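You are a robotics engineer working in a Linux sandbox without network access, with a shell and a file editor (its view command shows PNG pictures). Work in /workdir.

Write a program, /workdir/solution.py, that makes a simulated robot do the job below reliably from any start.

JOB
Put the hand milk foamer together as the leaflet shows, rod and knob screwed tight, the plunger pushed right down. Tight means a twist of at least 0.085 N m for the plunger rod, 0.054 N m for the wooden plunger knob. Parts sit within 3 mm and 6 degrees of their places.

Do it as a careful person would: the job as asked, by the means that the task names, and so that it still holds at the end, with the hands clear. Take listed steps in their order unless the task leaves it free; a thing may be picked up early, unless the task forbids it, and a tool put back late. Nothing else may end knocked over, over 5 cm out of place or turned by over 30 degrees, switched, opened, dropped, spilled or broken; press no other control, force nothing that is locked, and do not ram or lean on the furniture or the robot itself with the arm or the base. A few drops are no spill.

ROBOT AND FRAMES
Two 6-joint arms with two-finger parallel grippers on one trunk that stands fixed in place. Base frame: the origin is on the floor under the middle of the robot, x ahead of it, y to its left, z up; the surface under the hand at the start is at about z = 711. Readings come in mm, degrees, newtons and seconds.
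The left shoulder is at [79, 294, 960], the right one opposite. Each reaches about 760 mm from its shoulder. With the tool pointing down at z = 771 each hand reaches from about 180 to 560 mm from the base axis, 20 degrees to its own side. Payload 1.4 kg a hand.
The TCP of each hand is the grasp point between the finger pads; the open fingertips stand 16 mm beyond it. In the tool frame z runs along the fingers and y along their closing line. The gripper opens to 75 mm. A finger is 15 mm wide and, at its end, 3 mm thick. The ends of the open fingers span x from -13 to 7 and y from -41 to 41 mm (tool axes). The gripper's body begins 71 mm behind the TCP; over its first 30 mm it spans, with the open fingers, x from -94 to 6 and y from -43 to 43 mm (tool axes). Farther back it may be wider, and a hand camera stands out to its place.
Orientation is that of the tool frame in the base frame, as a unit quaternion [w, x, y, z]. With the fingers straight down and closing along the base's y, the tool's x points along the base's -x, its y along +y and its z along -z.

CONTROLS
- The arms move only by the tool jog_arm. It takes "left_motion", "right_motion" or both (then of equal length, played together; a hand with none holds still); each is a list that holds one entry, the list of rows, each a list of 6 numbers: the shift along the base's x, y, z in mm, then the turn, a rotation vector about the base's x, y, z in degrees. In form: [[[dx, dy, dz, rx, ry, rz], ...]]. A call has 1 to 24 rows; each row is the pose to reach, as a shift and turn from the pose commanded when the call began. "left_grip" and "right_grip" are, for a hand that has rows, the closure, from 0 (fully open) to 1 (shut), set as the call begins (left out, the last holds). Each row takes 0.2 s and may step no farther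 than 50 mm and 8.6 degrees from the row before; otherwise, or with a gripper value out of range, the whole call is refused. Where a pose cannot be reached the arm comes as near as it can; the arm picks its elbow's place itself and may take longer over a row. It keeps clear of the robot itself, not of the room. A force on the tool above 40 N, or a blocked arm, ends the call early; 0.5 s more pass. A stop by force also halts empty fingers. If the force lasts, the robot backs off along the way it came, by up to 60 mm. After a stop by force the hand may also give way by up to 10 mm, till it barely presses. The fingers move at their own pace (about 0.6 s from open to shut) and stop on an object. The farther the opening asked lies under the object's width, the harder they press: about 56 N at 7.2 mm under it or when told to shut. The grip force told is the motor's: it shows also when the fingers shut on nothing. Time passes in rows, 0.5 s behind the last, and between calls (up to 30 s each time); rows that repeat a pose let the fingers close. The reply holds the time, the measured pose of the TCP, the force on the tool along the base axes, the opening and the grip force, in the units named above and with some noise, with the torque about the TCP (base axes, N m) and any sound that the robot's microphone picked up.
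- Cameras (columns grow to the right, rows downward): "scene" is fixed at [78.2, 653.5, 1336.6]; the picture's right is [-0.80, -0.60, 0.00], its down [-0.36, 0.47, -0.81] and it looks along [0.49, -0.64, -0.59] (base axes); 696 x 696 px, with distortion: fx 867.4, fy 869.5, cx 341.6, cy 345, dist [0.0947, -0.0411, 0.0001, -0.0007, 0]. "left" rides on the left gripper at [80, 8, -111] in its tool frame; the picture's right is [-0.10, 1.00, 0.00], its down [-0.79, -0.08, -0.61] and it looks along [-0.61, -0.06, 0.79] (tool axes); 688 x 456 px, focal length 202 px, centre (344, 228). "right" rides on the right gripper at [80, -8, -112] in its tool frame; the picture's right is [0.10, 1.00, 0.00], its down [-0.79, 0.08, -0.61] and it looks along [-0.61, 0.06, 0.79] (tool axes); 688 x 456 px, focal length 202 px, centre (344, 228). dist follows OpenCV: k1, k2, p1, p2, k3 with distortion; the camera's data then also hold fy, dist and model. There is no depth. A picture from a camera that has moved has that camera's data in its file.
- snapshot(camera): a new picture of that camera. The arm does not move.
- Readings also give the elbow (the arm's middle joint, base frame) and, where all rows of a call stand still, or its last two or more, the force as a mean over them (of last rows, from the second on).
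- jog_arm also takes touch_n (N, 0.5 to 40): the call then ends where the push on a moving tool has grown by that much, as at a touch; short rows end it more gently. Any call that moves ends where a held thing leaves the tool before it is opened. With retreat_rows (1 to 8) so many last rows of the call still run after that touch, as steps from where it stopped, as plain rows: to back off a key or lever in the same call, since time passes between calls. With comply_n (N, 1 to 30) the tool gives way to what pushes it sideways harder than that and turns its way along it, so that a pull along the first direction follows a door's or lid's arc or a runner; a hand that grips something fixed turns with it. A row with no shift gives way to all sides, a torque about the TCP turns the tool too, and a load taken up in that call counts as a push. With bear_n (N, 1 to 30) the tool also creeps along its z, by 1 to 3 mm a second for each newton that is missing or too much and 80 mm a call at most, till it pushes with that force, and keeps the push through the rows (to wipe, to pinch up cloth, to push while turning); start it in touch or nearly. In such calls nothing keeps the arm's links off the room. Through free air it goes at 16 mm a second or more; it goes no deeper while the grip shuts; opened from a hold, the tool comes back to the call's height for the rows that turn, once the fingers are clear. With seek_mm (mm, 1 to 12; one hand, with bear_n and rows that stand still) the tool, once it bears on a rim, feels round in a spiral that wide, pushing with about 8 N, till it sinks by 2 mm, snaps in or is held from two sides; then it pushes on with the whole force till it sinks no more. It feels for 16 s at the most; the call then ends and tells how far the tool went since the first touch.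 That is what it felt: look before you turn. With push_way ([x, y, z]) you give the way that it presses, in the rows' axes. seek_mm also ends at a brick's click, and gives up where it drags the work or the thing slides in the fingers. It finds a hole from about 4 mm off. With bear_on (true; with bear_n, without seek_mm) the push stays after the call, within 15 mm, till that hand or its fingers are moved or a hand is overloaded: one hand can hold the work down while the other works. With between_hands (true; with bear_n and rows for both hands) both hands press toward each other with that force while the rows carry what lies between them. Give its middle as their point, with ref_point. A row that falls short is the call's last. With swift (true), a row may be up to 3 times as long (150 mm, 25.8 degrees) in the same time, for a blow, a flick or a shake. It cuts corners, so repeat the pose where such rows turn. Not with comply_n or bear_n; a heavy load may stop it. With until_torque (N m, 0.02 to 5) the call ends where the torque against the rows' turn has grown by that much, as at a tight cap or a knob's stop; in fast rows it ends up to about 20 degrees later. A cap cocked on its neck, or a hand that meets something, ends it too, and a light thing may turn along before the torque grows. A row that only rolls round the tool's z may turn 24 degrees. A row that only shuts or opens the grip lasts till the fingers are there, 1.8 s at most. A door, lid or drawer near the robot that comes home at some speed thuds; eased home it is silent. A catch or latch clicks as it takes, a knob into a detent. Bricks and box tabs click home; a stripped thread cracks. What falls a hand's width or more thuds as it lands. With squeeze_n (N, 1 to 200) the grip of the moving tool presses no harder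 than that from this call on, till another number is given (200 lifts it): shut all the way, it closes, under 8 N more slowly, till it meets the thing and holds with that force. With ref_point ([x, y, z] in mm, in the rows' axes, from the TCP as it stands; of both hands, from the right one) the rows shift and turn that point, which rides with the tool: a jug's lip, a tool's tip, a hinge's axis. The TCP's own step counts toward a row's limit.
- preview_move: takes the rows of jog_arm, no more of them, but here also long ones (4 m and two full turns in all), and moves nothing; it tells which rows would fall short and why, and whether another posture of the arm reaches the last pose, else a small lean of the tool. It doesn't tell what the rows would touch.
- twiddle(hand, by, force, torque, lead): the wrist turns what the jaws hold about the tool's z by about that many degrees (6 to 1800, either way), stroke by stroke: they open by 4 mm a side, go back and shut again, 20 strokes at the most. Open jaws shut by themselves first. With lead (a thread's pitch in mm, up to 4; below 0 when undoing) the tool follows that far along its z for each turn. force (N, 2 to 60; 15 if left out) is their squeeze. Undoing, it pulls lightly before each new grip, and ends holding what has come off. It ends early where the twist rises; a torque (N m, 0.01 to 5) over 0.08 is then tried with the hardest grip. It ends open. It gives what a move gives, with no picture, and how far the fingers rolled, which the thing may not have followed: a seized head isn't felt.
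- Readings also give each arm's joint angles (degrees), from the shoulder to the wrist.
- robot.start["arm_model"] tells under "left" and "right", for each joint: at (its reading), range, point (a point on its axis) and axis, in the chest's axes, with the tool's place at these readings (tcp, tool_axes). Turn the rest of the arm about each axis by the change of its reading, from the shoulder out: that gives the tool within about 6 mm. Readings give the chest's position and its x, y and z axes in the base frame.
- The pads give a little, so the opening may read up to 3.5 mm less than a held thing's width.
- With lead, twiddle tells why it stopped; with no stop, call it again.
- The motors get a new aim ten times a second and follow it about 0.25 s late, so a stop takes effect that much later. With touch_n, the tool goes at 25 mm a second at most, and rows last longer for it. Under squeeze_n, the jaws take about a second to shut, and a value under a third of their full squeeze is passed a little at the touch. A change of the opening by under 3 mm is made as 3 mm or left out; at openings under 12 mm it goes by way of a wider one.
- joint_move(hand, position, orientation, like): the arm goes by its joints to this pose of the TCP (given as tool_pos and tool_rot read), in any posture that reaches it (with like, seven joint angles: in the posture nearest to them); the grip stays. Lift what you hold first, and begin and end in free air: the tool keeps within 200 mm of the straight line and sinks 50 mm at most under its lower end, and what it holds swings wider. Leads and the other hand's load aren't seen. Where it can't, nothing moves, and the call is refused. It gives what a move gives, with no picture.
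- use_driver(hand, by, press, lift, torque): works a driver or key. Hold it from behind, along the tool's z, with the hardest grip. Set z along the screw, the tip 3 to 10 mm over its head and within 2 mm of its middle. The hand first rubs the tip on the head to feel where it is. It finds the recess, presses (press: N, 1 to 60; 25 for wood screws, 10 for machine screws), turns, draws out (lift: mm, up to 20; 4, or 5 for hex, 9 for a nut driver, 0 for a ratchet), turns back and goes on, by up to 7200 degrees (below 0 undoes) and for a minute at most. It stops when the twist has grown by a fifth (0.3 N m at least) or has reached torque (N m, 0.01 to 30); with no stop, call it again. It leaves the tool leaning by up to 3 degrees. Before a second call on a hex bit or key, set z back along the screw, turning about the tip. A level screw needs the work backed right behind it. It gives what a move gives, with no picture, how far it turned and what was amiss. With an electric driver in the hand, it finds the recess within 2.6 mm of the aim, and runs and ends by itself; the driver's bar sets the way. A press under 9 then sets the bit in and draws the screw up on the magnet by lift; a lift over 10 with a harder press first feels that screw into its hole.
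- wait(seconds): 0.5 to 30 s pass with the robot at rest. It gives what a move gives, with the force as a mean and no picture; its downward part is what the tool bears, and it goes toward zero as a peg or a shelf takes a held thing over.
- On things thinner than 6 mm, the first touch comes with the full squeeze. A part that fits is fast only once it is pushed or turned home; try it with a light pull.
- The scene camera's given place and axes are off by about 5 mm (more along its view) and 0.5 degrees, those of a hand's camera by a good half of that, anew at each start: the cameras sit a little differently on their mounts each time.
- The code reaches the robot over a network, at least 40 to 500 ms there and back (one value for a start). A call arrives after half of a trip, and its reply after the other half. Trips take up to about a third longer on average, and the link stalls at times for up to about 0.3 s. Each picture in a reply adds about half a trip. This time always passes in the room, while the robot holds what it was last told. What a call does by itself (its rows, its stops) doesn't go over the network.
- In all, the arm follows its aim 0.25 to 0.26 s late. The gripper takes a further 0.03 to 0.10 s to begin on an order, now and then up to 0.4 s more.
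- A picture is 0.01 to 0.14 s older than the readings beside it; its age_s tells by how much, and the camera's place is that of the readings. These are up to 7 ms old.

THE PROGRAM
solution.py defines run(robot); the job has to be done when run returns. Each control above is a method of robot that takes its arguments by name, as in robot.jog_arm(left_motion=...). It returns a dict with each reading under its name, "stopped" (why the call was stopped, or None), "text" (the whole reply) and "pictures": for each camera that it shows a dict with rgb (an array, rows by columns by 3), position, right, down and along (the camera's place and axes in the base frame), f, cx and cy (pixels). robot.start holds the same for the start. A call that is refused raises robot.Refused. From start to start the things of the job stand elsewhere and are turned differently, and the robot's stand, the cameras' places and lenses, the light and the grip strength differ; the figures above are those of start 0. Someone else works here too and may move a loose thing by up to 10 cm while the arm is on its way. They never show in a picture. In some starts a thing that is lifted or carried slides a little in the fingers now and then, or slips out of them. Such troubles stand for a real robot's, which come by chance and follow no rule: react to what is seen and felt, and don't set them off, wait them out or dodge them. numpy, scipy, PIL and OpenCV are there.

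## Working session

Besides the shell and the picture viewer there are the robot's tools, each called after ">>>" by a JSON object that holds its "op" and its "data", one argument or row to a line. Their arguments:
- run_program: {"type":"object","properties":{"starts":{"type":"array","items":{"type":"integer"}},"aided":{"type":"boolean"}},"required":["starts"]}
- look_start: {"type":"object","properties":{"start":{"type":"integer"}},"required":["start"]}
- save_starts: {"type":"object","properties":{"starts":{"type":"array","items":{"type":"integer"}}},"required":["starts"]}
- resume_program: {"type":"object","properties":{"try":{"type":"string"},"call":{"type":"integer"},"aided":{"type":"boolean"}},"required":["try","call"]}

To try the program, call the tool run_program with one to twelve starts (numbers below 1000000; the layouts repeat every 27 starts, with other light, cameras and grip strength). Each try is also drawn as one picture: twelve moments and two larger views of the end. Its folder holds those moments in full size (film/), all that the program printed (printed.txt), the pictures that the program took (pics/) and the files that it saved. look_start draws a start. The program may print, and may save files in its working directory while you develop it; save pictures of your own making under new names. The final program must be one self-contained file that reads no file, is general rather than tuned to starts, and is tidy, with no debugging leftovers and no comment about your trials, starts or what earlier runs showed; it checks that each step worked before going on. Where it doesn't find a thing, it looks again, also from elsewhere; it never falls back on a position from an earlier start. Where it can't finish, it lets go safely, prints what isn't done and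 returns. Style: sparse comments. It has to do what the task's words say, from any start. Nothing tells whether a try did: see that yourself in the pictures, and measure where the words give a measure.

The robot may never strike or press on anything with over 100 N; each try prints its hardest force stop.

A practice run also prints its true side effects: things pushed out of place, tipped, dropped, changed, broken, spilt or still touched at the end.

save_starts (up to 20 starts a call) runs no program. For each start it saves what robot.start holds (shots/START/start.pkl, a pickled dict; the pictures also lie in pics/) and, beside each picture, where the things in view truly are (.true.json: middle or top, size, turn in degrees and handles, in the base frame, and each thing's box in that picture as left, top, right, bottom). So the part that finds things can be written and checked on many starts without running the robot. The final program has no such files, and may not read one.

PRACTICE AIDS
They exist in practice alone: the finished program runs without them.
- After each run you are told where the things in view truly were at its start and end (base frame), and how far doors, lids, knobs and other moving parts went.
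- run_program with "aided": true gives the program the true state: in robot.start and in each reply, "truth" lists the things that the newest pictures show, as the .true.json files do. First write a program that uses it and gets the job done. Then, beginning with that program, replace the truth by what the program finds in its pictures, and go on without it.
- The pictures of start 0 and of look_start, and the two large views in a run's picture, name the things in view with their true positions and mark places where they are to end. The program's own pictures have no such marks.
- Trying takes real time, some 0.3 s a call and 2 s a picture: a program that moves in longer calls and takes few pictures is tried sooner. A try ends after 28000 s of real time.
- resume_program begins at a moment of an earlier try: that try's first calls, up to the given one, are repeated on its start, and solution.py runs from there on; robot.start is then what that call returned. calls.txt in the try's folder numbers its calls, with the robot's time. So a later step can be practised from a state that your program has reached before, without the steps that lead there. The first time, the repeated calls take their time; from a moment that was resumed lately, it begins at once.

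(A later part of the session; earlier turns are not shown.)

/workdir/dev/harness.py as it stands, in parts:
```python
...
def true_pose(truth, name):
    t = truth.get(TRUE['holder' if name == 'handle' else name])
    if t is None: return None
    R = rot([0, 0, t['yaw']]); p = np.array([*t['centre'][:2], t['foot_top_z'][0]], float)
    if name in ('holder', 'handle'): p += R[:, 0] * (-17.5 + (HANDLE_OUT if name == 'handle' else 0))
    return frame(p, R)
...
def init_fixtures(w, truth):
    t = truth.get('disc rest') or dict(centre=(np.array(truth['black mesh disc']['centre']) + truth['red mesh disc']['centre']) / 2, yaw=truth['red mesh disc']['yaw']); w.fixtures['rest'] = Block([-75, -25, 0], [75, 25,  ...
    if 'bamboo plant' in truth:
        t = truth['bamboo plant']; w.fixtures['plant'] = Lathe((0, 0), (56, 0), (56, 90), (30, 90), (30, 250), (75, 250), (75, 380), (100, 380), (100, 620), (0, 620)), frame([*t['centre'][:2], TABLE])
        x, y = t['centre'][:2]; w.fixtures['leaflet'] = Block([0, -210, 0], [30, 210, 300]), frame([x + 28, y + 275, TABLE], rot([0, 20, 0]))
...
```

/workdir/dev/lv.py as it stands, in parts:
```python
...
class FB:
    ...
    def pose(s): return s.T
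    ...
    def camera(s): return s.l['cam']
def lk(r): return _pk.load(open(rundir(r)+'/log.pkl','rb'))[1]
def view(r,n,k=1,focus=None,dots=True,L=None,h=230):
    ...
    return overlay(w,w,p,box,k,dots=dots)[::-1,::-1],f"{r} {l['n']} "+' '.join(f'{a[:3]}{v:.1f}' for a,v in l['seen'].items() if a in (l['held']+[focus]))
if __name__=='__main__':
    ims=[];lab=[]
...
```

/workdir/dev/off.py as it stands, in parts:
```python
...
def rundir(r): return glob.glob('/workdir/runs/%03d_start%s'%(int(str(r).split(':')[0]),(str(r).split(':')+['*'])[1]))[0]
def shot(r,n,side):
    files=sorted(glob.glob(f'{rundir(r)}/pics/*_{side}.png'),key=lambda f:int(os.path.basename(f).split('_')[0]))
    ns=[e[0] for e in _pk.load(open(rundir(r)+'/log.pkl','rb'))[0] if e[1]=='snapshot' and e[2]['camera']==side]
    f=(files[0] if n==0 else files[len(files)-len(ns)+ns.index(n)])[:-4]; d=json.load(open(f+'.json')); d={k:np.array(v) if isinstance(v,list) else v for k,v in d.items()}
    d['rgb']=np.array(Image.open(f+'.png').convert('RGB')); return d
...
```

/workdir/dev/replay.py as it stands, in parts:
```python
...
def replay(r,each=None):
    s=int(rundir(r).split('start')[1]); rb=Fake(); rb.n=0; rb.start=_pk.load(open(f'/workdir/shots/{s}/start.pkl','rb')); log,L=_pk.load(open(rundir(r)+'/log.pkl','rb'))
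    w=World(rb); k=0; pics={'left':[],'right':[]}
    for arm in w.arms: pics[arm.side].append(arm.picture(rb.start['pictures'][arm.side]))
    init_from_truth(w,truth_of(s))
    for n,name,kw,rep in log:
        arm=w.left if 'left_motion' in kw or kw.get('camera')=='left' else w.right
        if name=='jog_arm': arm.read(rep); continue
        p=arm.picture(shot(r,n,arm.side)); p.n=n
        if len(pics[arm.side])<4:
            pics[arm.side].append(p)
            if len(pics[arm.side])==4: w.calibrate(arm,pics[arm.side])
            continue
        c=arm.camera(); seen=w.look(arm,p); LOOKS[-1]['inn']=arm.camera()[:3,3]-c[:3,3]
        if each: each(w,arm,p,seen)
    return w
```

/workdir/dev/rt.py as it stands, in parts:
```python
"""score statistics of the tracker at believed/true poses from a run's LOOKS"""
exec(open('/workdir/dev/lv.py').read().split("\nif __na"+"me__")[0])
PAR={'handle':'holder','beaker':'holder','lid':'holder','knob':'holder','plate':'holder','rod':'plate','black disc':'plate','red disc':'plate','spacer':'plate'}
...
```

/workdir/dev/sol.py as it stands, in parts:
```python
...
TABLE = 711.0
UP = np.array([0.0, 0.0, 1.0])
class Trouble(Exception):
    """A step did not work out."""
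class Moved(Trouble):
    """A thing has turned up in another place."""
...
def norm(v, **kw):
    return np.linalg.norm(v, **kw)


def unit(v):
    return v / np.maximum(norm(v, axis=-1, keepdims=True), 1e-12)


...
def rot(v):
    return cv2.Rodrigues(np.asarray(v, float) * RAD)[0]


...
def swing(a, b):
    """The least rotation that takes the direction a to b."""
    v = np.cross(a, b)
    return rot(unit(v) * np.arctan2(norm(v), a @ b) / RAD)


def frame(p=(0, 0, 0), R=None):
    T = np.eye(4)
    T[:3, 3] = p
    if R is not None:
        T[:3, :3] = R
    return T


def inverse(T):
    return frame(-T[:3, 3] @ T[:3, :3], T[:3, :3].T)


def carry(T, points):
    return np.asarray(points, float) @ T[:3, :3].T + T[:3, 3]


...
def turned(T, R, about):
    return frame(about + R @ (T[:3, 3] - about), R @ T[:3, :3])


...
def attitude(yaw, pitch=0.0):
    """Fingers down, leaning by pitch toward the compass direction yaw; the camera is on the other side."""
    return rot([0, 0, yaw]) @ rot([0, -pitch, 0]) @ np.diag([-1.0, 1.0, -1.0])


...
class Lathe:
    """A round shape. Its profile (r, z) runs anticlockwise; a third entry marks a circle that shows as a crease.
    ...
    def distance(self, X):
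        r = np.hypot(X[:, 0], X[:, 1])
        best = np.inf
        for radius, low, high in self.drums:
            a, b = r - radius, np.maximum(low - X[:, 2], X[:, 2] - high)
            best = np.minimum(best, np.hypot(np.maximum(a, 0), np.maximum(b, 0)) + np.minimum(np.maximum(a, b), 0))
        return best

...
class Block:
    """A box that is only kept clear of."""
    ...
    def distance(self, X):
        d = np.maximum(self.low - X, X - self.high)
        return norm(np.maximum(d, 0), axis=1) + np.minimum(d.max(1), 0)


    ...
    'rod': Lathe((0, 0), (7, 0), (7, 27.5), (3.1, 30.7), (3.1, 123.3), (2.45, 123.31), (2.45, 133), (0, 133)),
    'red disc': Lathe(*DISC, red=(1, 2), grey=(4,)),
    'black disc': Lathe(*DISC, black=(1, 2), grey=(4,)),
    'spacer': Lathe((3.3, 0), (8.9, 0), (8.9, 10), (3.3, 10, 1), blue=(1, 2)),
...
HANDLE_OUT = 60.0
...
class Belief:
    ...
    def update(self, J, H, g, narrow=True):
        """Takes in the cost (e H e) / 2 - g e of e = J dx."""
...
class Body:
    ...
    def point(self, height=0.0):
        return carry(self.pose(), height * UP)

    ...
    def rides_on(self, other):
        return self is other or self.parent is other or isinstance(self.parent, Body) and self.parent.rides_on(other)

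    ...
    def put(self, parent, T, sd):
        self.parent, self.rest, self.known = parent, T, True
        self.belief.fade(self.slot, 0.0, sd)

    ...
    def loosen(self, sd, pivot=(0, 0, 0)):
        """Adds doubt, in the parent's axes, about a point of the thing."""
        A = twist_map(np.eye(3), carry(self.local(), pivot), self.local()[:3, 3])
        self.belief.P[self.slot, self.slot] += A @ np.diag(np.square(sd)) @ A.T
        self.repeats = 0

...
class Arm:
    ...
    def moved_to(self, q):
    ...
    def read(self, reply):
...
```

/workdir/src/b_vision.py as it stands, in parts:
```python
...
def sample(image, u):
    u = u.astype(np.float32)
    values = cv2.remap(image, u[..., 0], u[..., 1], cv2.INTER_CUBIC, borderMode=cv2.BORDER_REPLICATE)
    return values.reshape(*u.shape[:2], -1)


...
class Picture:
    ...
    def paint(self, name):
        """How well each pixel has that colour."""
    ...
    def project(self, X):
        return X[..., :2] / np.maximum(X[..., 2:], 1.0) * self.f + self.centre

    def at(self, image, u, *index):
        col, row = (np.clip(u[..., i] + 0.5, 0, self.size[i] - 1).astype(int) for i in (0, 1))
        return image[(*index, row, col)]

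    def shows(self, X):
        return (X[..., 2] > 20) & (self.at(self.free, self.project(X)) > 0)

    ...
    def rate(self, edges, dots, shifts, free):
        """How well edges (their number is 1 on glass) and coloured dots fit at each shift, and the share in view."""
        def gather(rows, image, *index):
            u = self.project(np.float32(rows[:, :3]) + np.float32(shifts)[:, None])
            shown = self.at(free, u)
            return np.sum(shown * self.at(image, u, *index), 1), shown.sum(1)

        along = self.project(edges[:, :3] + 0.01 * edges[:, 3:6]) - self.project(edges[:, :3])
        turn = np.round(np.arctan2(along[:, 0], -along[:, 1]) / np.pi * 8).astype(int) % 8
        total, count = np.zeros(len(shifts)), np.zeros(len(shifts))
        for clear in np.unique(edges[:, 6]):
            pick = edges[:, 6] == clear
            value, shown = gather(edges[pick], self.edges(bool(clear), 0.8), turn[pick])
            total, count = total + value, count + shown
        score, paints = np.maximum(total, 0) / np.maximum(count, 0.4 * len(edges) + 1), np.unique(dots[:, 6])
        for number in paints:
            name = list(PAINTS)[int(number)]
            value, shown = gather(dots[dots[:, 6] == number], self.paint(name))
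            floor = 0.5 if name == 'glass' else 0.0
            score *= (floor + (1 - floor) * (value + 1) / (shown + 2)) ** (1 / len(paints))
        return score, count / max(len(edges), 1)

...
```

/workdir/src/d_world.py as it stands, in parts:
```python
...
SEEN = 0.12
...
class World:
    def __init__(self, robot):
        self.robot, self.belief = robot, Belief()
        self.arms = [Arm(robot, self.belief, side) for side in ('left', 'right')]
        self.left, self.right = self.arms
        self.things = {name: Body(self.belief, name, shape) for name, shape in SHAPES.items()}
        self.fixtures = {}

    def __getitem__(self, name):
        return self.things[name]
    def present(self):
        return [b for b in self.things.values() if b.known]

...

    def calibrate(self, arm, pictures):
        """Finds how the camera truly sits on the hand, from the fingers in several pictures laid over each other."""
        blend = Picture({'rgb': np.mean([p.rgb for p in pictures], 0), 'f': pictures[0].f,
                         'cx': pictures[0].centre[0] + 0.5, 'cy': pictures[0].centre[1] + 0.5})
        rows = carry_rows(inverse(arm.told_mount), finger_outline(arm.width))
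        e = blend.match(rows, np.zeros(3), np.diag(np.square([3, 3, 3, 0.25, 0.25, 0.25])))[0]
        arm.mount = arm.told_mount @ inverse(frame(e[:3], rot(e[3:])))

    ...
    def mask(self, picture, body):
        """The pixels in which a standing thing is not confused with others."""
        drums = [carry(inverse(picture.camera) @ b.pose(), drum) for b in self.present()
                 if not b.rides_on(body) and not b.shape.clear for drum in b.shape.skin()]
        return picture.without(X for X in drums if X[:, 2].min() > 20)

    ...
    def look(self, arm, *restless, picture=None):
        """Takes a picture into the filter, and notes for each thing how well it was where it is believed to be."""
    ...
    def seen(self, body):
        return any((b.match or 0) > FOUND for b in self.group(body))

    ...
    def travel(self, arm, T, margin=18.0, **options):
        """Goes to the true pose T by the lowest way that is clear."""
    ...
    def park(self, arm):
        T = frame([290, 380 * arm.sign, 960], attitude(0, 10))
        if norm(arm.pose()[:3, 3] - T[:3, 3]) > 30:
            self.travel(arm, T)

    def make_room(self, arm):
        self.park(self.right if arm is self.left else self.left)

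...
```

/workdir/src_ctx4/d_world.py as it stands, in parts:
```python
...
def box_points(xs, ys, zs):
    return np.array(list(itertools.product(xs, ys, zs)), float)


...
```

View /workdir/view/a.png

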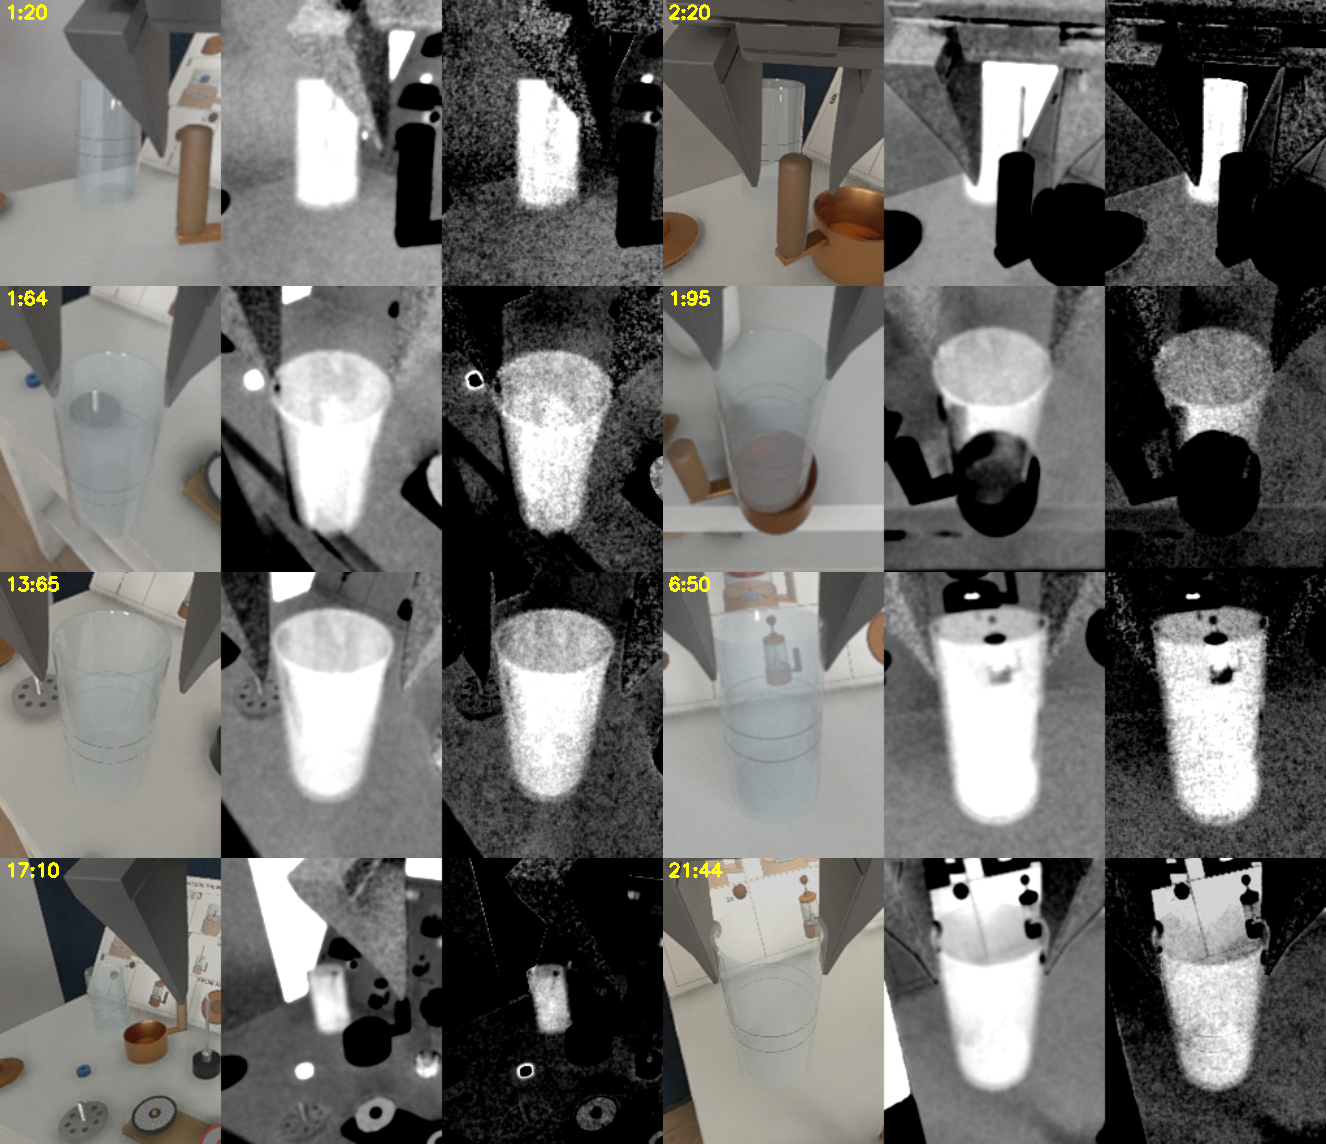

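```bash
cd /workdir; sed -i "s/floor = 0.5 if name == 'glass' else 0.0/floor = 0.15 * (name == 'glass')/" src/b_vision.py
cat > src/e_finder.py <<'E'

# ---------------------------------------------------------------- finding things

# Two sets of poses from which the left hand sees the table: position, yaw and pitch. The right hand mirrors them.
LOOKOUTS = ((((400, 230, 960), -15, 25), ((380, 170, 960), -45, 10), ((380, 300, 960), 20, 30)),
            (((440, 300, 950), -35, 15), ((440, 90, 950), -10, 15), ((430, 160, 950), 35, 15)))
PEG_HEIGHT = 22.0
PLANT = Lathe((0, 0), (56, 0), (56, 90), (30, 90), (30, 250), (75, 250), (75, 380), (100, 380), (100, 620), (0, 620))
PEG = Lathe((0, 0), (6, 0), (6, 32), (0, 32))


class Finder:
    def __init__(self, world):
        self.world, self.calibrated = world, False

    def tour(self, lookouts):
        """Pictures of the whole table, each with the arm and the posture that it was taken at."""
        w, views = self.world, []
        for arm in w.arms:
            w.make_room(arm)
            for (x, y, z), yaw, pitch in lookouts:
                w.travel(arm, frame([x, y * arm.sign, z], attitude(yaw * arm.sign, pitch)))
                views.append((arm, arm.q, arm.picture()))
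            if not self.calibrated:
                w.calibrate(arm, [picture for owner, _, picture in views if owner is arm])
        w.park(w.right)
        self.calibrated = True
        self.replay(views, w.snap)
        return views

    def replay(self, views, use):
        now = [(arm, arm.q) for arm in self.world.arms]
        for arm, q, picture in views:
            arm.moved_to(q)
            use(arm, picture=picture)
        for arm, q in now:
            arm.moved_to(q)

    def scan(self, pictures, body, xs, ys, z):
        """The best score for a thing on a grid at the height z, and its place."""
        w = self.world
        spots = box_points(xs, ys, [z]).reshape(len(xs), len(ys), 3)
        total, weight = np.zeros((2, len(xs), len(ys)))
        for picture in pictures:
            free, (score, shown) = w.mask(picture, body), np.zeros((2, len(xs), len(ys)))
            for i, j in itertools.product(range(0, len(xs), 30), range(0, len(ys), 30)):
                cell = np.s_[i:i + 30, j:j + 30]
                X = spots[cell].reshape(-1, 3)
                if picture.shows(carry(inverse(picture.camera), X)).any():
                    rated = w.rate(picture, body, frame(X.mean(0) - body.point()), X - X.mean(0), free)
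                    score[cell], shown[cell] = np.reshape(rated, (2, *score[cell].shape))
            shown *= shown > 0.3
            total += shown * (score + cv2.dilate(score, np.ones((5, 5))) * (len(pictures) > 1))
            weight += shown
        merit = (total / np.maximum(weight, 0.6 * min(len(pictures), 3)) / min(len(pictures), 2)).ravel()
        spots = spots.reshape(-1, 3)
        if z < TABLE + 5:
            merit[w.gaps(body, spots) < -8] = 0
        return merit.max(), spots[merit.argmax()]

    def locate(self, pictures, body, xs, ys, heights, least):
        """Searches for a thing that stands upright, and puts it there if it scores well enough."""
        w, before = self.world, (body.known, body.parent, body.rest, w['handle'].known)
        body.put(None, frame([0, 0, TABLE], swing(body.pose()[:3, 2], UP) @ body.pose()[:3, :3]), np.zeros(6))
        w['handle'].known &= body is not w['holder']
        score, spot = max((self.scan(pictures, body, xs, ys, z) for z in heights), key=lambda found: found[0])
        body.score = score
        if score < least:
            body.known, body.parent, body.rest, w['handle'].known = before
            return False
        body.put(None, frame(spot, body.rest[:3, :3]), [3, 3, 0.1 if spot[2] < TABLE + 5 else 0.5, 0.1, 0.1, 3])
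        if body is w['holder']:
            self.find_handle(pictures)
        return True

    def find_handle(self, pictures):
        w, cup, handle = self.world, self.world['holder'], self.world['handle']
        handle.put(cup, frame([HANDLE_OUT, 0, 0]), [1, 0.1, 1, 0, 0, 0])
        merit = []
        for angle in range(0, 360, 30):
            move = turned(np.eye(4), rot(angle * UP), cup.point())
            shifts = np.array([(rot(a * UP) - np.eye(3)) @ (move @ handle.pose() - cup.pose())[:3, 3] for a in range(-15, 15, 2)])
            rated = [w.rate(p, handle, move, shifts, p.free) for p in pictures]
            merit += list(sum(score * shown for score, shown in rated) / (0.5 + sum(shown for _, shown in rated)))
        cup.move(turned(np.eye(4), rot((2 * np.argmax(merit) - 15) * UP), cup.point()))

    def find_plant(self, pictures):
        spots = box_points(np.arange(450, 800, 5), np.arange(-500, 500, 5), [TABLE])
        green = count = 0
        for p in pictures:
            X = carry(inverse(p.camera), spots[:, None] + np.outer(np.arange(110, 260, 10), UP))
            green += np.sum(p.shows(X) * p.at(cv2.GaussianBlur(p.paint('green'), (0, 0), 2), p.project(X)), 1)
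            count += p.shows(X).sum(1)
        merit = green / (count + 10)
        if merit.max() > 0.2:
            self.world.fixtures['plant'] = PLANT, frame(spots[merit.argmax()])

    @staticmethod
    def table_beyond(pictures, line, way):
        """How far the table top goes on from a line of points on it, till any picture shows a straight edge."""
        offsets = np.arange(-6, 130, 2.0)
        reach = offsets[-1]
        for p in pictures:
            X = carry(inverse(p.camera), line + offsets[:, None, None] * way)
            grey, shown = sample(p.soft, p.project(X)).mean(2), p.shows(X)
            for offset, step, both in zip(offsets[3:], grey[3:] - grey[:-3], shown[3:] & shown[:-3]):
                if both.sum() > 20 and np.prod(np.percentile(step[both], [30, 70])) > 2:
                    reach = min(reach, offset - 1)
        return reach if reach < offsets[-1] else 0.0

    def find_bounds(self, pictures):
        w = self.world
        corners = np.array([b.point() + side * b.shape.radius for b in w.present() if not b.parent for side in (-1, 1)])
        (front, right, _), (back, left, _) = corners.min(0), corners.max(0)
        w.front = front - self.table_beyond(pictures, box_points([front], np.linspace(right, left, 80), [TABLE]), [-1, 0, 0])
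        w.left_end = left + self.table_beyond(pictures, box_points(np.linspace(front, back, 80), [left], [TABLE]), [0, 1, 0])
        w.back = max([back] + [T[0, 3] for _, T in w.fixtures.values()])
        w.fixtures['back'] = Block([0, -600, 0], [100, 600, 300]), frame([w.back + 25, 0, TABLE], rot([0, 15, 0]))

    def find_rest(self):
        w = self.world
        black, red = (w[name].point() * [1, 1, 0] + TABLE * UP for name in ('black disc', 'red disc'))
        board = frame((black + red) / 2, swing(np.array([1.0, 0, 0]), unit(black - red)))
        w.fixtures.update({'rest': (Block([-82, -27, 0], [82, 27, 12]), board),
                           'black peg': (PEG, frame(black)), 'red peg': (PEG, frame(red))})

    def search(self, bodies):
        """Looks all over the table for things, and again from elsewhere for those not found."""
        w = self.world
        for lookouts in LOOKOUTS:
            views = self.tour(lookouts)
            pictures = [picture for _, _, picture in views]
            if 'plant' not in w.fixtures:
                self.find_plant(pictures)
            for body in bodies:
                heights = (TABLE, TABLE + PEG_HEIGHT) if 'disc' in body.name else (TABLE,)
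                if not body.known:
                    self.locate(pictures, body, np.arange(w.front, w.back, 3.0), np.arange(-480, w.left_end, 3.0), heights, 0.13)
                if body is w['stand'] and body.known and w['rod'].parent in (None, body) and not w['rod'].known:
                    w['rod'].put(body, frame(6 * UP), [0.5, 0.5, 0.3, 1.5, 1.5, 0])
            self.replay(views, w.look)
            missing = [body.name for body in bodies if not body.known]
            if not missing:
                return pictures
        raise Trouble(f'the {" and the ".join(missing)} cannot be seen standing on the table')

    def survey(self):
        w = self.world
        pictures = self.search([b for b in w.things.values() if b.name not in ('handle', 'rod')])
        self.find_bounds(pictures)
        self.find_rest()

    def find(self, body):
        if not body.root().known:
            self.search([body.root()])

    def confirm(self, arm, body):
        """Looks at a standing thing. Raises Moved if it is not where it was, having found it again if it can."""
        w, root = self.world, body.root()
        before = root.point()
        for _ in range(2):
            picture = w.look(arm, root)
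            if root.score is None or root.score > SEEN and w.seen(root):
                return picture
            root.loosen([2, 2, 0, 0, 0, 0])
        xs, ys = (np.arange(max(c - 130, low), min(c + 130, high), 2.0)
                  for c, low, high in zip(before, (w.front, -500), (w.back, w.left_end)))
        if self.locate([picture], root, xs, ys, [before[2]], 0.25):
            w.look(arm, root)
        else:
            root.known = False
        raise Moved(f'the {root.name} is not where it was')

E
python3 - <<'E'
p='/workdir/src/d_world.py'; s=open(p).read()
s=s.replace('''        self.fixtures = {}
''','''        self.fixtures = {}
        self.front, self.back, self.left_end = 300.0, 740.0, 460.0
''')
s=s.replace('''    def calibrate(self''','''    def gaps(self, body, spots):
        """The room left round a thing if it stood at each of these spots."""
        solids = [(b.shape, b.pose()) for b in self.present() if not b.rides_on(body)] + list(self.fixtures.values())
        return np.min([np.full(len(spots), 500.0)] + [shape.distance(carry(inverse(T), spots + h * UP))
                       for shape, T in solids for h in (5, 25, 60)], 0) - body.shape.radius

    def calibrate(self''')
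s=s.replace("return [b for b in self.things.values() if b.known]","return [b for b in self.things.values() if b.known and b.root().known]")
open(p,'w').write(s)
E
cat > dev/sv.py <<'E'
"""offline survey test on recorded runs"""
exec(open('/workdir/dev/lv.py').read().split("\nif __na"+"me__")[0])
import pickle
def test(r):
    log,L=_pk.load(open(rundir(r)+'/log.pkl','rb')); s=int(r.split(':')[1])
    class R: pass
    robot=R(); robot.start=pickle.load(open(f'/workdir/shots/{s}/start.pkl','rb')); robot.n=0
    w=World(robot); F=Finder(w); views=[]; truth={}
    for n,name,kw,rep in log[:15]:
        for x in rep.get('truth') or []: truth.setdefault(x['name'],x)
        if name=='jog_arm':
            for arm in w.arms: arm.read(rep)
        else:
            arm=w.left if kw['camera']=='left' else w.right; views.append((arm,arm.q,arm.picture(shot(r,n,arm.side))))
    for arm in w.arms: w.calibrate(arm,[p for a,_,p in views if a is arm])
    F.replay(views,w.snap); F.tour=lambda l:views; t0=_tm.time(); first={}
    loc=F.locate
    def locate(p,b,*a): ok=loc(p,b,*a); first[b.name]=b.point().copy(); return ok
    F.locate=locate
    try: F.survey()
    except Trouble as e: print(e)
    out=[]
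    for b in w.things.values():
        T=true_pose(truth,b.name)
        out.append(f"{b.name[:3]} {b.score or 0:.2f} {norm(first.get(b.name,b.point())-T[:3,3]):.0f}>{norm(b.point()-T[:3,3]):.1f}")
    pl=np.array(truth['bamboo plant']['centre'][:2])
    print(r,' '.join(out),'| plant',w.fixtures['plant'][1][:2,3]-pl,'front %.0f left %.0f'%(w.front-pl[0]+250,w.left_end-pl[1]-487),'t%.0f'%(_tm.time()-t0),flush=True)
    return w,views
if __name__=='__main__':
    for s in sys.argv[2].split(','): test(f'{sys.argv[1]}:{s}')
E
(OMP_NUM_THREADS=1 python3 dev/sv.py 30 0,1,2,3,4,6 > /tmp/a.txt 2>&1 & sleep 3; OMP_NUM_THREADS=1 python3 dev/sv.py 30 7,9,11,13,17,21 > /tmp/b.txt 2>&1; wait); cat /tmp/a.txt /tmp/b.txt
```

```text
Traceback (most recent call last):
  File "/workdir/dev/sv.py", line 30, in <module>
    for s in sys.argv[2].split(','): test(f'{sys.argv[1]}:{s}')
                                     ~~~~^^^^^^^^^^^^^^^^^^^^^^
  File "/workdir/dev/sv.py", line 20, in test
    try: F.survey()
         ~~~~~~~~^^
  File "<string>", line 1243, in survey
  File "<string>", line 1232, in search
  File "/workdir/dev/sv.py", line 18, in locate
    def locate(p,b,*a): ok=loc(p,b,*a); first[b.name]=b.point().copy(); return ok
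                           ~~~^^^^^^^^
  File "<string>", line 1157, in locate
UnboundLocalError: cannot access local variable 'w' where it is not associated with a value
Traceback (most recent call last):
  File "/workdir/dev/sv.py", line 30, in <module>
    for s in sys.argv[2].split(','): test(f'{sys.argv[1]}:{s}')
                                     ~~~~^^^^^^^^^^^^^^^^^^^^^^
  File "/workdir/dev/sv.py", line 20, in test
    try: F.survey()
         ~~~~~~~~^^
  File "<string>", line 1243, in survey
  File "<string>", line 1232, in search
  File "/workdir/dev/sv.py", line 18, in locate
    def locate(p,b,*a): ok=loc(p,b,*a); first[b.name]=b.point().copy(); return ok
                           ~~~^^^^^^^^
  File "<string>", line 1157, in locate
UnboundLocalError: cannot access local variable 'w' where it is not associated with a value
```

```bash
cd /workdir; ls; wc -l src/*.py dev/*.py; cat src/a_geometry.py
```

```text
dev
pics
runs
shots
solution.py
src
src_ctx4
start0
view
   334 src/a_geometry.py
   231 src/b_vision.py
   258 src/c_arm.py
   271 src/d_world.py
   173 src/e_finder.py
   256 src/f_handling.py
   186 src/g_job.py
    21 dev/an0.py
    31 dev/an1.py
    74 dev/ba0.py
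    28 dev/bias.py
    28 dev/bk0.py
     7 dev/build.py
    24 dev/col.py
    15 dev/cond.py
    14 dev/crop.py
    15 dev/e1.py
    86 dev/e10.py
    87 dev/e11.py
    90 dev/e12.py
    25 dev/e2.py
    50 dev/e3.py
    51 dev/e4.py
    63 dev/e5.py
    73 dev/e6.py
    57 dev/e7.py
    55 dev/e8.py
    76 dev/e9.py
    22 dev/ex.py
    53 dev/fake.py
    40 dev/fing.py
     9 dev/gl.py
    19 dev/gr0.py
    31 dev/gr1.py
    24 dev/gr2.py
   103 dev/harness.py
    46 dev/kfit.py
    52 dev/kin.py
    19 dev/kin0.py
    74 dev/lathe.py
    34 dev/loc0.py
    22 dev/lv.py
    47 dev/manh.py
    16 dev/mont.py
    43 dev/off.py
    20 dev/ortho.py
    25 dev/ov0.py
    26 dev/replay.py
    36 dev/rt.py
    20 dev/shape.py
    18 dev/sheet.py
  1709 dev/sol.py
    15 dev/stiff.py
    30 dev/sv.py
     6 dev/t1.py
    11 dev/tr.py
    23 dev/trace.py
    13 dev/x10.py
    14 dev/x11.py
    17 dev/x12.py
    13 dev/x13.py
    10 dev/x14.py
    11 dev/x15.py
    11 dev/x16.py
    15 dev/x17.py
    23 dev/x5.py
    32 dev/x6.py
    17 dev/x7.py
    14 dev/x8.py
     8 dev/x9.py
    41 dev/x_common.py
    32 dev/x_more.py
     9 dev/xa.py
  5552 total
"""Puts the hand milk foamer together, guided by the two hand cameras. Units: mm, degrees, newtons."""
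import collections
import itertools

import cv2
import numpy as np

RAD = np.pi / 180
TABLE = 711.0
UP = np.array([0.0, 0.0, 1.0])


class Trouble(Exception):
    """A step did not work out."""


class Moved(Trouble):
    """A thing has turned up in another place."""


# ---------------------------------------------------------------- geometry

def norm(v, **kw):
    return np.linalg.norm(v, **kw)


def unit(v):
    return v / np.maximum(norm(v, axis=-1, keepdims=True), 1e-12)


def skew(v):
    return np.array([[0, -v[2], v[1]], [v[2], 0, -v[0]], [-v[1], v[0], 0]])


def rot(v):
    return cv2.Rodrigues(np.asarray(v, float) * RAD)[0]


def rotvec(R):
    v = np.array([R[2, 1] - R[1, 2], R[0, 2] - R[2, 0], R[1, 0] - R[0, 1]]) / 2
    s, c = norm(v), (np.trace(R) - 1) / 2
    if s < 1e-4 and c < 0:
        return cv2.Rodrigues(R)[0].ravel() / RAD
    return unit(v) * np.arctan2(s, c) / RAD


def swing(a, b):
    """The least rotation that takes the direction a to b."""
    v = np.cross(a, b)
    return rot(unit(v) * np.arctan2(norm(v), a @ b) / RAD)


def frame(p=(0, 0, 0), R=None):
    T = np.eye(4)
    T[:3, 3] = p
    if R is not None:
        T[:3, :3] = R
    return T


def inverse(T):
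    return frame(-T[:3, 3] @ T[:3, :3], T[:3, :3].T)


def carry(T, points):
    return np.asarray(points, float) @ T[:3, :3].T + T[:3, 3]


def carry_rows(T, rows):
    """Carries rows of point, direction and number."""
    return np.c_[carry(T, rows[:, :3]), rows[:, 3:6] @ T[:3, :3].T, rows[:, 6:]]


def box_points(xs, ys, zs):
    return np.stack(np.meshgrid(xs, ys, zs, indexing='ij'), -1).reshape(-1, 3).astype(float)


def shifted(T, d):
    return frame(T[:3, 3] + d, T[:3, :3])


def turned(T, R, about):
    return frame(about + R @ (T[:3, 3] - about), R @ T[:3, :3])


def tilt(T):
    return np.arccos(np.clip(T[2, 2], -1, 1)) / RAD


def attitude(yaw, pitch=0.0):
    """Fingers down, leaning by pitch toward the compass direction yaw; the camera is on the other side."""
    return rot([0, 0, yaw]) @ rot([0, -pitch, 0]) @ np.diag([-1.0, 1.0, -1.0])


def twist_map(R, origin, at):
    """From a small shift and turn about origin, in the axes R, to the shift at a point and the turn."""
    A = np.zeros((6, 6))
    A[:3, :3] = A[3:, 3:] = R
    A[:3, 3:] = RAD * skew(origin - at) @ R
    return A


# ---------------------------------------------------------------- shapes

# Ranges of the logarithms of red over green, blue over green and green, with the picture's white as 1.
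PAINTS = {
    'copper': ((0.24, -3, -3.2), (2, -0.22, 0.2)),
    'wood': ((0.1, -0.55, -2.6), (0.45, -0.1, -0.3)),
    'red': ((0.33, -0.36, -2.3), (2, 0.15, -0.4)),
    'blue': ((-2, 0.15, -1.9), (-0.15, 1.2, 0.2)),
    'green': ((-1.2, -3, -2.6), (-0.1, -0.3, 0.2)),
    'black': ((-0.25, -0.25, -5), (0.25, 0.25, -1.05)),
    'grey': ((-0.1, -0.12, -1.6), (0.1, 0.1, -0.3)),
    'glass': ((-0.3, 0.01, -1.2), (-0.01, 0.3, 0.4)),
    'white': ((-0.1, -0.1, -0.6), (0.1, 0.1, 0.8)),
}


class Lathe:
    """A round shape. Its profile (r, z) runs anticlockwise; a third entry marks a circle that shows as a crease.
    paint names the sides of the profile that have a colour."""

    def __init__(self, *profile, rings=(), clear=False, **paint):
        self.corner = np.array([p[:2] for p in profile], float)
        self.crease = np.array([len(p) > 2 for p in profile])
        self.side = np.roll(self.corner, -1, 0) - self.corner
        self.normal = unit(self.side[:, ::-1] * [1, -1])
        self.radius, self.height = self.corner.max(0)
        self.rings, self.clear = rings, clear
        self.drums = [(max(r, r + dr), z, z + dz) for (r, z), (dr, dz) in zip(self.corner, self.side) if dz > 0.1]
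        self.dots = np.array([dot for name, sides in paint.items() for i in sides
                              for dot in self.spread(i, list(PAINTS).index(name))]).reshape(-1, 7)

    def spread(self, i, number):
        """Rows of point, normal and the given number, all over one side."""
        count, (out, up) = 1 + int(norm(self.side[i]) / 14), self.normal[i]
        for r, z in self.corner[i] + np.outer((np.arange(count) + 0.5) / count, self.side[i]):
            for az in np.linspace(0, 2 * np.pi, int(np.clip(r, 8, 16)), endpoint=False):
                yield r * np.cos(az), r * np.sin(az), z, out * np.cos(az), out * np.sin(az), up, number

    def patches(self, eye):
        dots = self.dots[np.sum(self.dots[:, 3:6] * unit(eye - self.dots[:, :3]), 1) > 0.3]
        return dots[~self.hides(dots[:, :3], eye)]

    def distance(self, X):
        r = np.hypot(X[:, 0], X[:, 1])
        best = np.inf
        for radius, low, high in self.drums:
            a, b = r - radius, np.maximum(low - X[:, 2], X[:, 2] - high)
            best = np.minimum(best, np.hypot(np.maximum(a, 0), np.maximum(b, 0)) + np.minimum(np.maximum(a, b), 0))
        return best

    def skin(self):
        az = np.arange(14) * 2 * np.pi / 14
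        return [np.array([[r * np.cos(a), r * np.sin(a), z] for a in az
                          for z in np.linspace(low, high, 2 + int((high - low) / 15))]) for r, low, high in self.drums]

    def hides(self, X, eye):
        real = (self.corner[:, 0] > 0) | (self.side[:, 0] != 0)
        a, e, d = self.corner[real], self.side[real], eye - X
        least = 0.6 / norm(d, axis=1, keepdims=True)
        A, B, C = (np.sum(p[:, :2] * q[:, :2], 1, keepdims=True) for p, q in ((d, d), (d, X), (X, X)))
        flat = np.abs(e[:, 1]) < 1e-6
        with np.errstate(all='ignore'):
            t = (a[:, 1] - X[:, 2:]) / d[:, 2:]
            r = np.sqrt(A * t * t + 2 * B * t + C) - a[:, 0]
            hit = flat & (t > least) & (t < 1) & (r * (r - e[:, 0]) < 0)
            slope = e[:, 0] / e[:, 1]
            r0, r1 = a[:, 0] + slope * (X[:, 2:] - a[:, 1]), slope * d[:, 2:]
            qa, qb, qc = A - r1 * r1, B - r0 * r1, C - r0 * r0
            for sign in (1, -1):
                t = (sign * np.sqrt(qb * qb - qa * qc) - qb) / qa
                z = X[:, 2:] + t * d[:, 2:] - a[:, 1]
                hit |= ~flat & (t > least) & (t < 1) & (z * (z - e[:, 1]) < 0)
        return hit.any(1)

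    def outline(self, eye, step):
        """Rows of point, tangent and contour number for the edges seen from eye; thin dark lines count below 0."""
        far, toward = np.hypot(eye[0], eye[1]), np.arctan2(eye[1], eye[0])

        def circle(r, z, number):
            az = np.linspace(0, 2 * np.pi, max(10, int(2 * np.pi * r / step)), endpoint=False)
            c, s, o = np.cos(az), np.sin(az), 0 * az
            return np.c_[r * c, r * s, o + z, -s, c, o, o + number], far * np.cos(az - toward) - r

        rows = []
        for i, ((r, z), e, n) in enumerate(zip(self.corner, self.side, self.normal)):
            if r > 0:
                points, ahead = circle(r, z, i)
                before, after = (m[0] * ahead + m[1] * (eye[2] - z) > 0 for m in (self.normal[i - 1], n))
                convex = self.side[i - 1, 0] * e[1] > self.side[i - 1, 1] * e[0]
                rows.append(points[(before != after) & convex | before & after & self.crease[i]])
            count = int(norm(e) / step)
            if n[0] > 1e-3 and count and abs(r * n[0] - n[1] * (eye[2] - z)) < n[0] * far:
                half = np.arccos((r * n[0] - n[1] * (eye[2] - z)) / (n[0] * far))
                p = [r, z] + (np.arange(count)[:, None] + 0.5) / count * e
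                for az in (toward + half, toward - half):
                    lift = np.array([[np.cos(az), np.sin(az), 0], [0, 0, 1]])
                    rows.append(np.c_[p @ lift, np.tile(unit(e) @ lift, (count, 1)), np.full(count, i + 0.5)])
        rows = np.vstack(rows)
        rows = rows[~self.hides(rows[:, :3], eye)]
        return np.vstack([rows] + [circle(r, z, -1 - i)[0] for i, (r, z) in enumerate(self.rings)])


class Block:
    """A box that is only kept clear of."""

    def __init__(self, low, high):
        self.low, self.high = np.array(low, float), np.array(high, float)

    def distance(self, X):
        d = np.maximum(self.low - X, X - self.high)
        return norm(np.maximum(d, 0), axis=1) + np.minimum(d.max(1), 0)


DISC = (3.25, 0), (26, 0), (26, 5), (22, 5), (21.99, 4, 1), (7.01, 4, 1), (7, 5), (3.25, 5, 1)
SHAPES = {
    'holder': Lathe((0, 0), (33.75, 0), (33.75, 40), (31.7, 40, 1), (31.7, 5), (0, 5), copper=(1, 3)),
    'handle': Lathe((0, 22), (8.3, 22), (8.3, 95), (0, 95), wood=(1,)),
    'lid': Lathe((3.3, 0), (26, 0), (26, 7.7), (30.3, 7.7), (30.3, 10.7), (11, 14.8), (11, 26), (3.3, 26, 1),
                 copper=(4, 5, 6)),
    'stand': Lathe((0, 0), (22.7, 0), (22.7, 22), (8, 22), (8, 6), (0, 6), black=(1, 2)),
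    'rod': Lathe((0, 0), (7, 0), (7, 27.5), (3.1, 30.7), (3.1, 123.3), (2.45, 123.31), (2.45, 133), (0, 133)),
    'red disc': Lathe(*DISC, red=(1, 2), grey=(4,)),
    'black disc': Lathe(*DISC, black=(1, 2), grey=(4,)),
    'spacer': Lathe((3.3, 0), (8.9, 0), (8.9, 10), (3.3, 10, 1), blue=(1, 2)),
    'knob': Lathe((0, 0), (7.65, 0), (13.35, 9.1), (13.35, 17.8), (9.8, 22.7), (0, 25), wood=(2, 3, 4)),
    'plate': Lathe((0, 0), (26, 0), (26, 8.7, 1), (3, 8.7), (3, 37), (0, 37), grey=(1, 2)),
    'beaker': Lathe((0, 0), (30, 0), (30, 115, 1), (0, 115), rings=((30, 50.2), (30, 65.3)), clear=True, glass=(1,)),
}
HANDLE_OUT = 60.0


# ---------------------------------------------------------------- what is known, and how well

class Belief:
    """One Kalman filter over the errors of both arms and the poses of all things."""

    def __init__(self):
        self.x, self.P = np.zeros(0), np.zeros((0, 0))

    def add(self, sd):
        slot = slice(len(self.x), len(self.x) + len(sd))
        self.x, self.P = np.pad(self.x, (0, len(sd))), np.pad(self.P, (0, len(sd)))
        self.P[slot, slot] = np.diag(np.square(sd))
        return slot

    def fade(self, slot, keep, sd):
        keep = np.broadcast_to(keep, len(sd))
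        self.x[slot] *= keep
        self.P[slot] *= keep[:, None]
        self.P[:, slot] *= keep
        self.P[slot, slot] += np.diag(np.square(sd))

    def update(self, J, H, g, narrow=True):
        """Takes in the cost (e H e) / 2 - g e of e = J dx."""
        PJ = self.P @ J.T
        gain = PJ @ np.linalg.inv(np.eye(len(J)) + H @ J @ PJ)
        self.x += gain @ g
        if narrow:
            self.P -= gain @ H @ PJ.T
            self.P = (self.P + self.P.T) / 2


class Body:
    """A thing whose pose is kept relative to its parent: the room (None), a hand or another thing."""

    def __init__(self, belief, name, shape=None):
        self.belief, self.name, self.shape = belief, name, shape
        self.slot = belief.add(np.zeros(6))
        self.parent, self.rest, self.known = None, np.eye(4), False
        self.match, self.score, self.repeats = None, None, 0

    def local(self):
        x = self.belief.x[self.slot]
        return frame(self.rest[:3, 3] + x[:3], rot(x[3:]) @ self.rest[:3, :3])

    def pose(self):
        return self.parent.pose() @ self.local() if self.parent else self.local()

    def point(self, height=0.0):
        return carry(self.pose(), height * UP)

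    def own_map(self, at):
        return twist_map(self.parent.pose()[:3, :3] if self.parent else np.eye(3), self.point(), at)

    def jacobian(self, at):
        J = self.parent.jacobian(at) if self.parent else np.zeros((6, len(self.belief.x)))
        J[:, self.slot] += self.own_map(at)
        return J

    def rides_on(self, other):
        return self is other or self.parent is other or isinstance(self.parent, Body) and self.parent.rides_on(other)

    def root(self):
        return self.parent.root() if isinstance(self.parent, Body) else self

    def put(self, parent, T, sd):
        self.parent, self.rest, self.known = parent, T, True
        self.belief.fade(self.slot, 0.0, sd)

    def hand_to(self, parent):
        T, at = self.pose(), self.point()
        J = self.jacobian(at) - (parent.jacobian(at) if parent else 0)
        self.parent, self.rest = parent, inverse(parent.pose()) @ T if parent else T
        self.belief.x[self.slot] = 0
        J = np.linalg.solve(self.own_map(at), J)
        self.belief.P[self.slot] = J @ self.belief.P
        self.belief.P[:, self.slot] = self.belief.P @ J.T

    def loosen(self, sd, pivot=(0, 0, 0)):
        """Adds doubt, in the parent's axes, about a point of the thing."""
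        A = twist_map(np.eye(3), carry(self.local(), pivot), self.local()[:3, 3])
        self.belief.P[self.slot, self.slot] += A @ np.diag(np.square(sd)) @ A.T
        self.repeats = 0

    def move(self, M):
        """Corrects the pose by the motion M of the room."""
        T = M @ self.pose()
        self.rest = inverse(self.parent.pose()) @ T if self.parent else T
        self.belief.x[self.slot] = 0

    def settle(self, z, sd):
        """It now stands upright at the height z, near where it was."""
        self.hand_to(None)
        self.rest = frame([*self.rest[:2, 3], z], swing(self.rest[:3, 2], UP) @ self.rest[:3, :3])
        self.belief.fade(self.slot, np.array([1, 1, 0, 0, 0, 1.0]), [sd, sd, 0.1, 0.1, 0.1, sd])

    def doubt(self, other, height=0.0):
        """The covariance of the shift and turn relative to another thing or hand."""
        J = self.jacobian(self.point(height)) - other.jacobian(self.point(height))
        return J @ self.belief.P @ J.T
```

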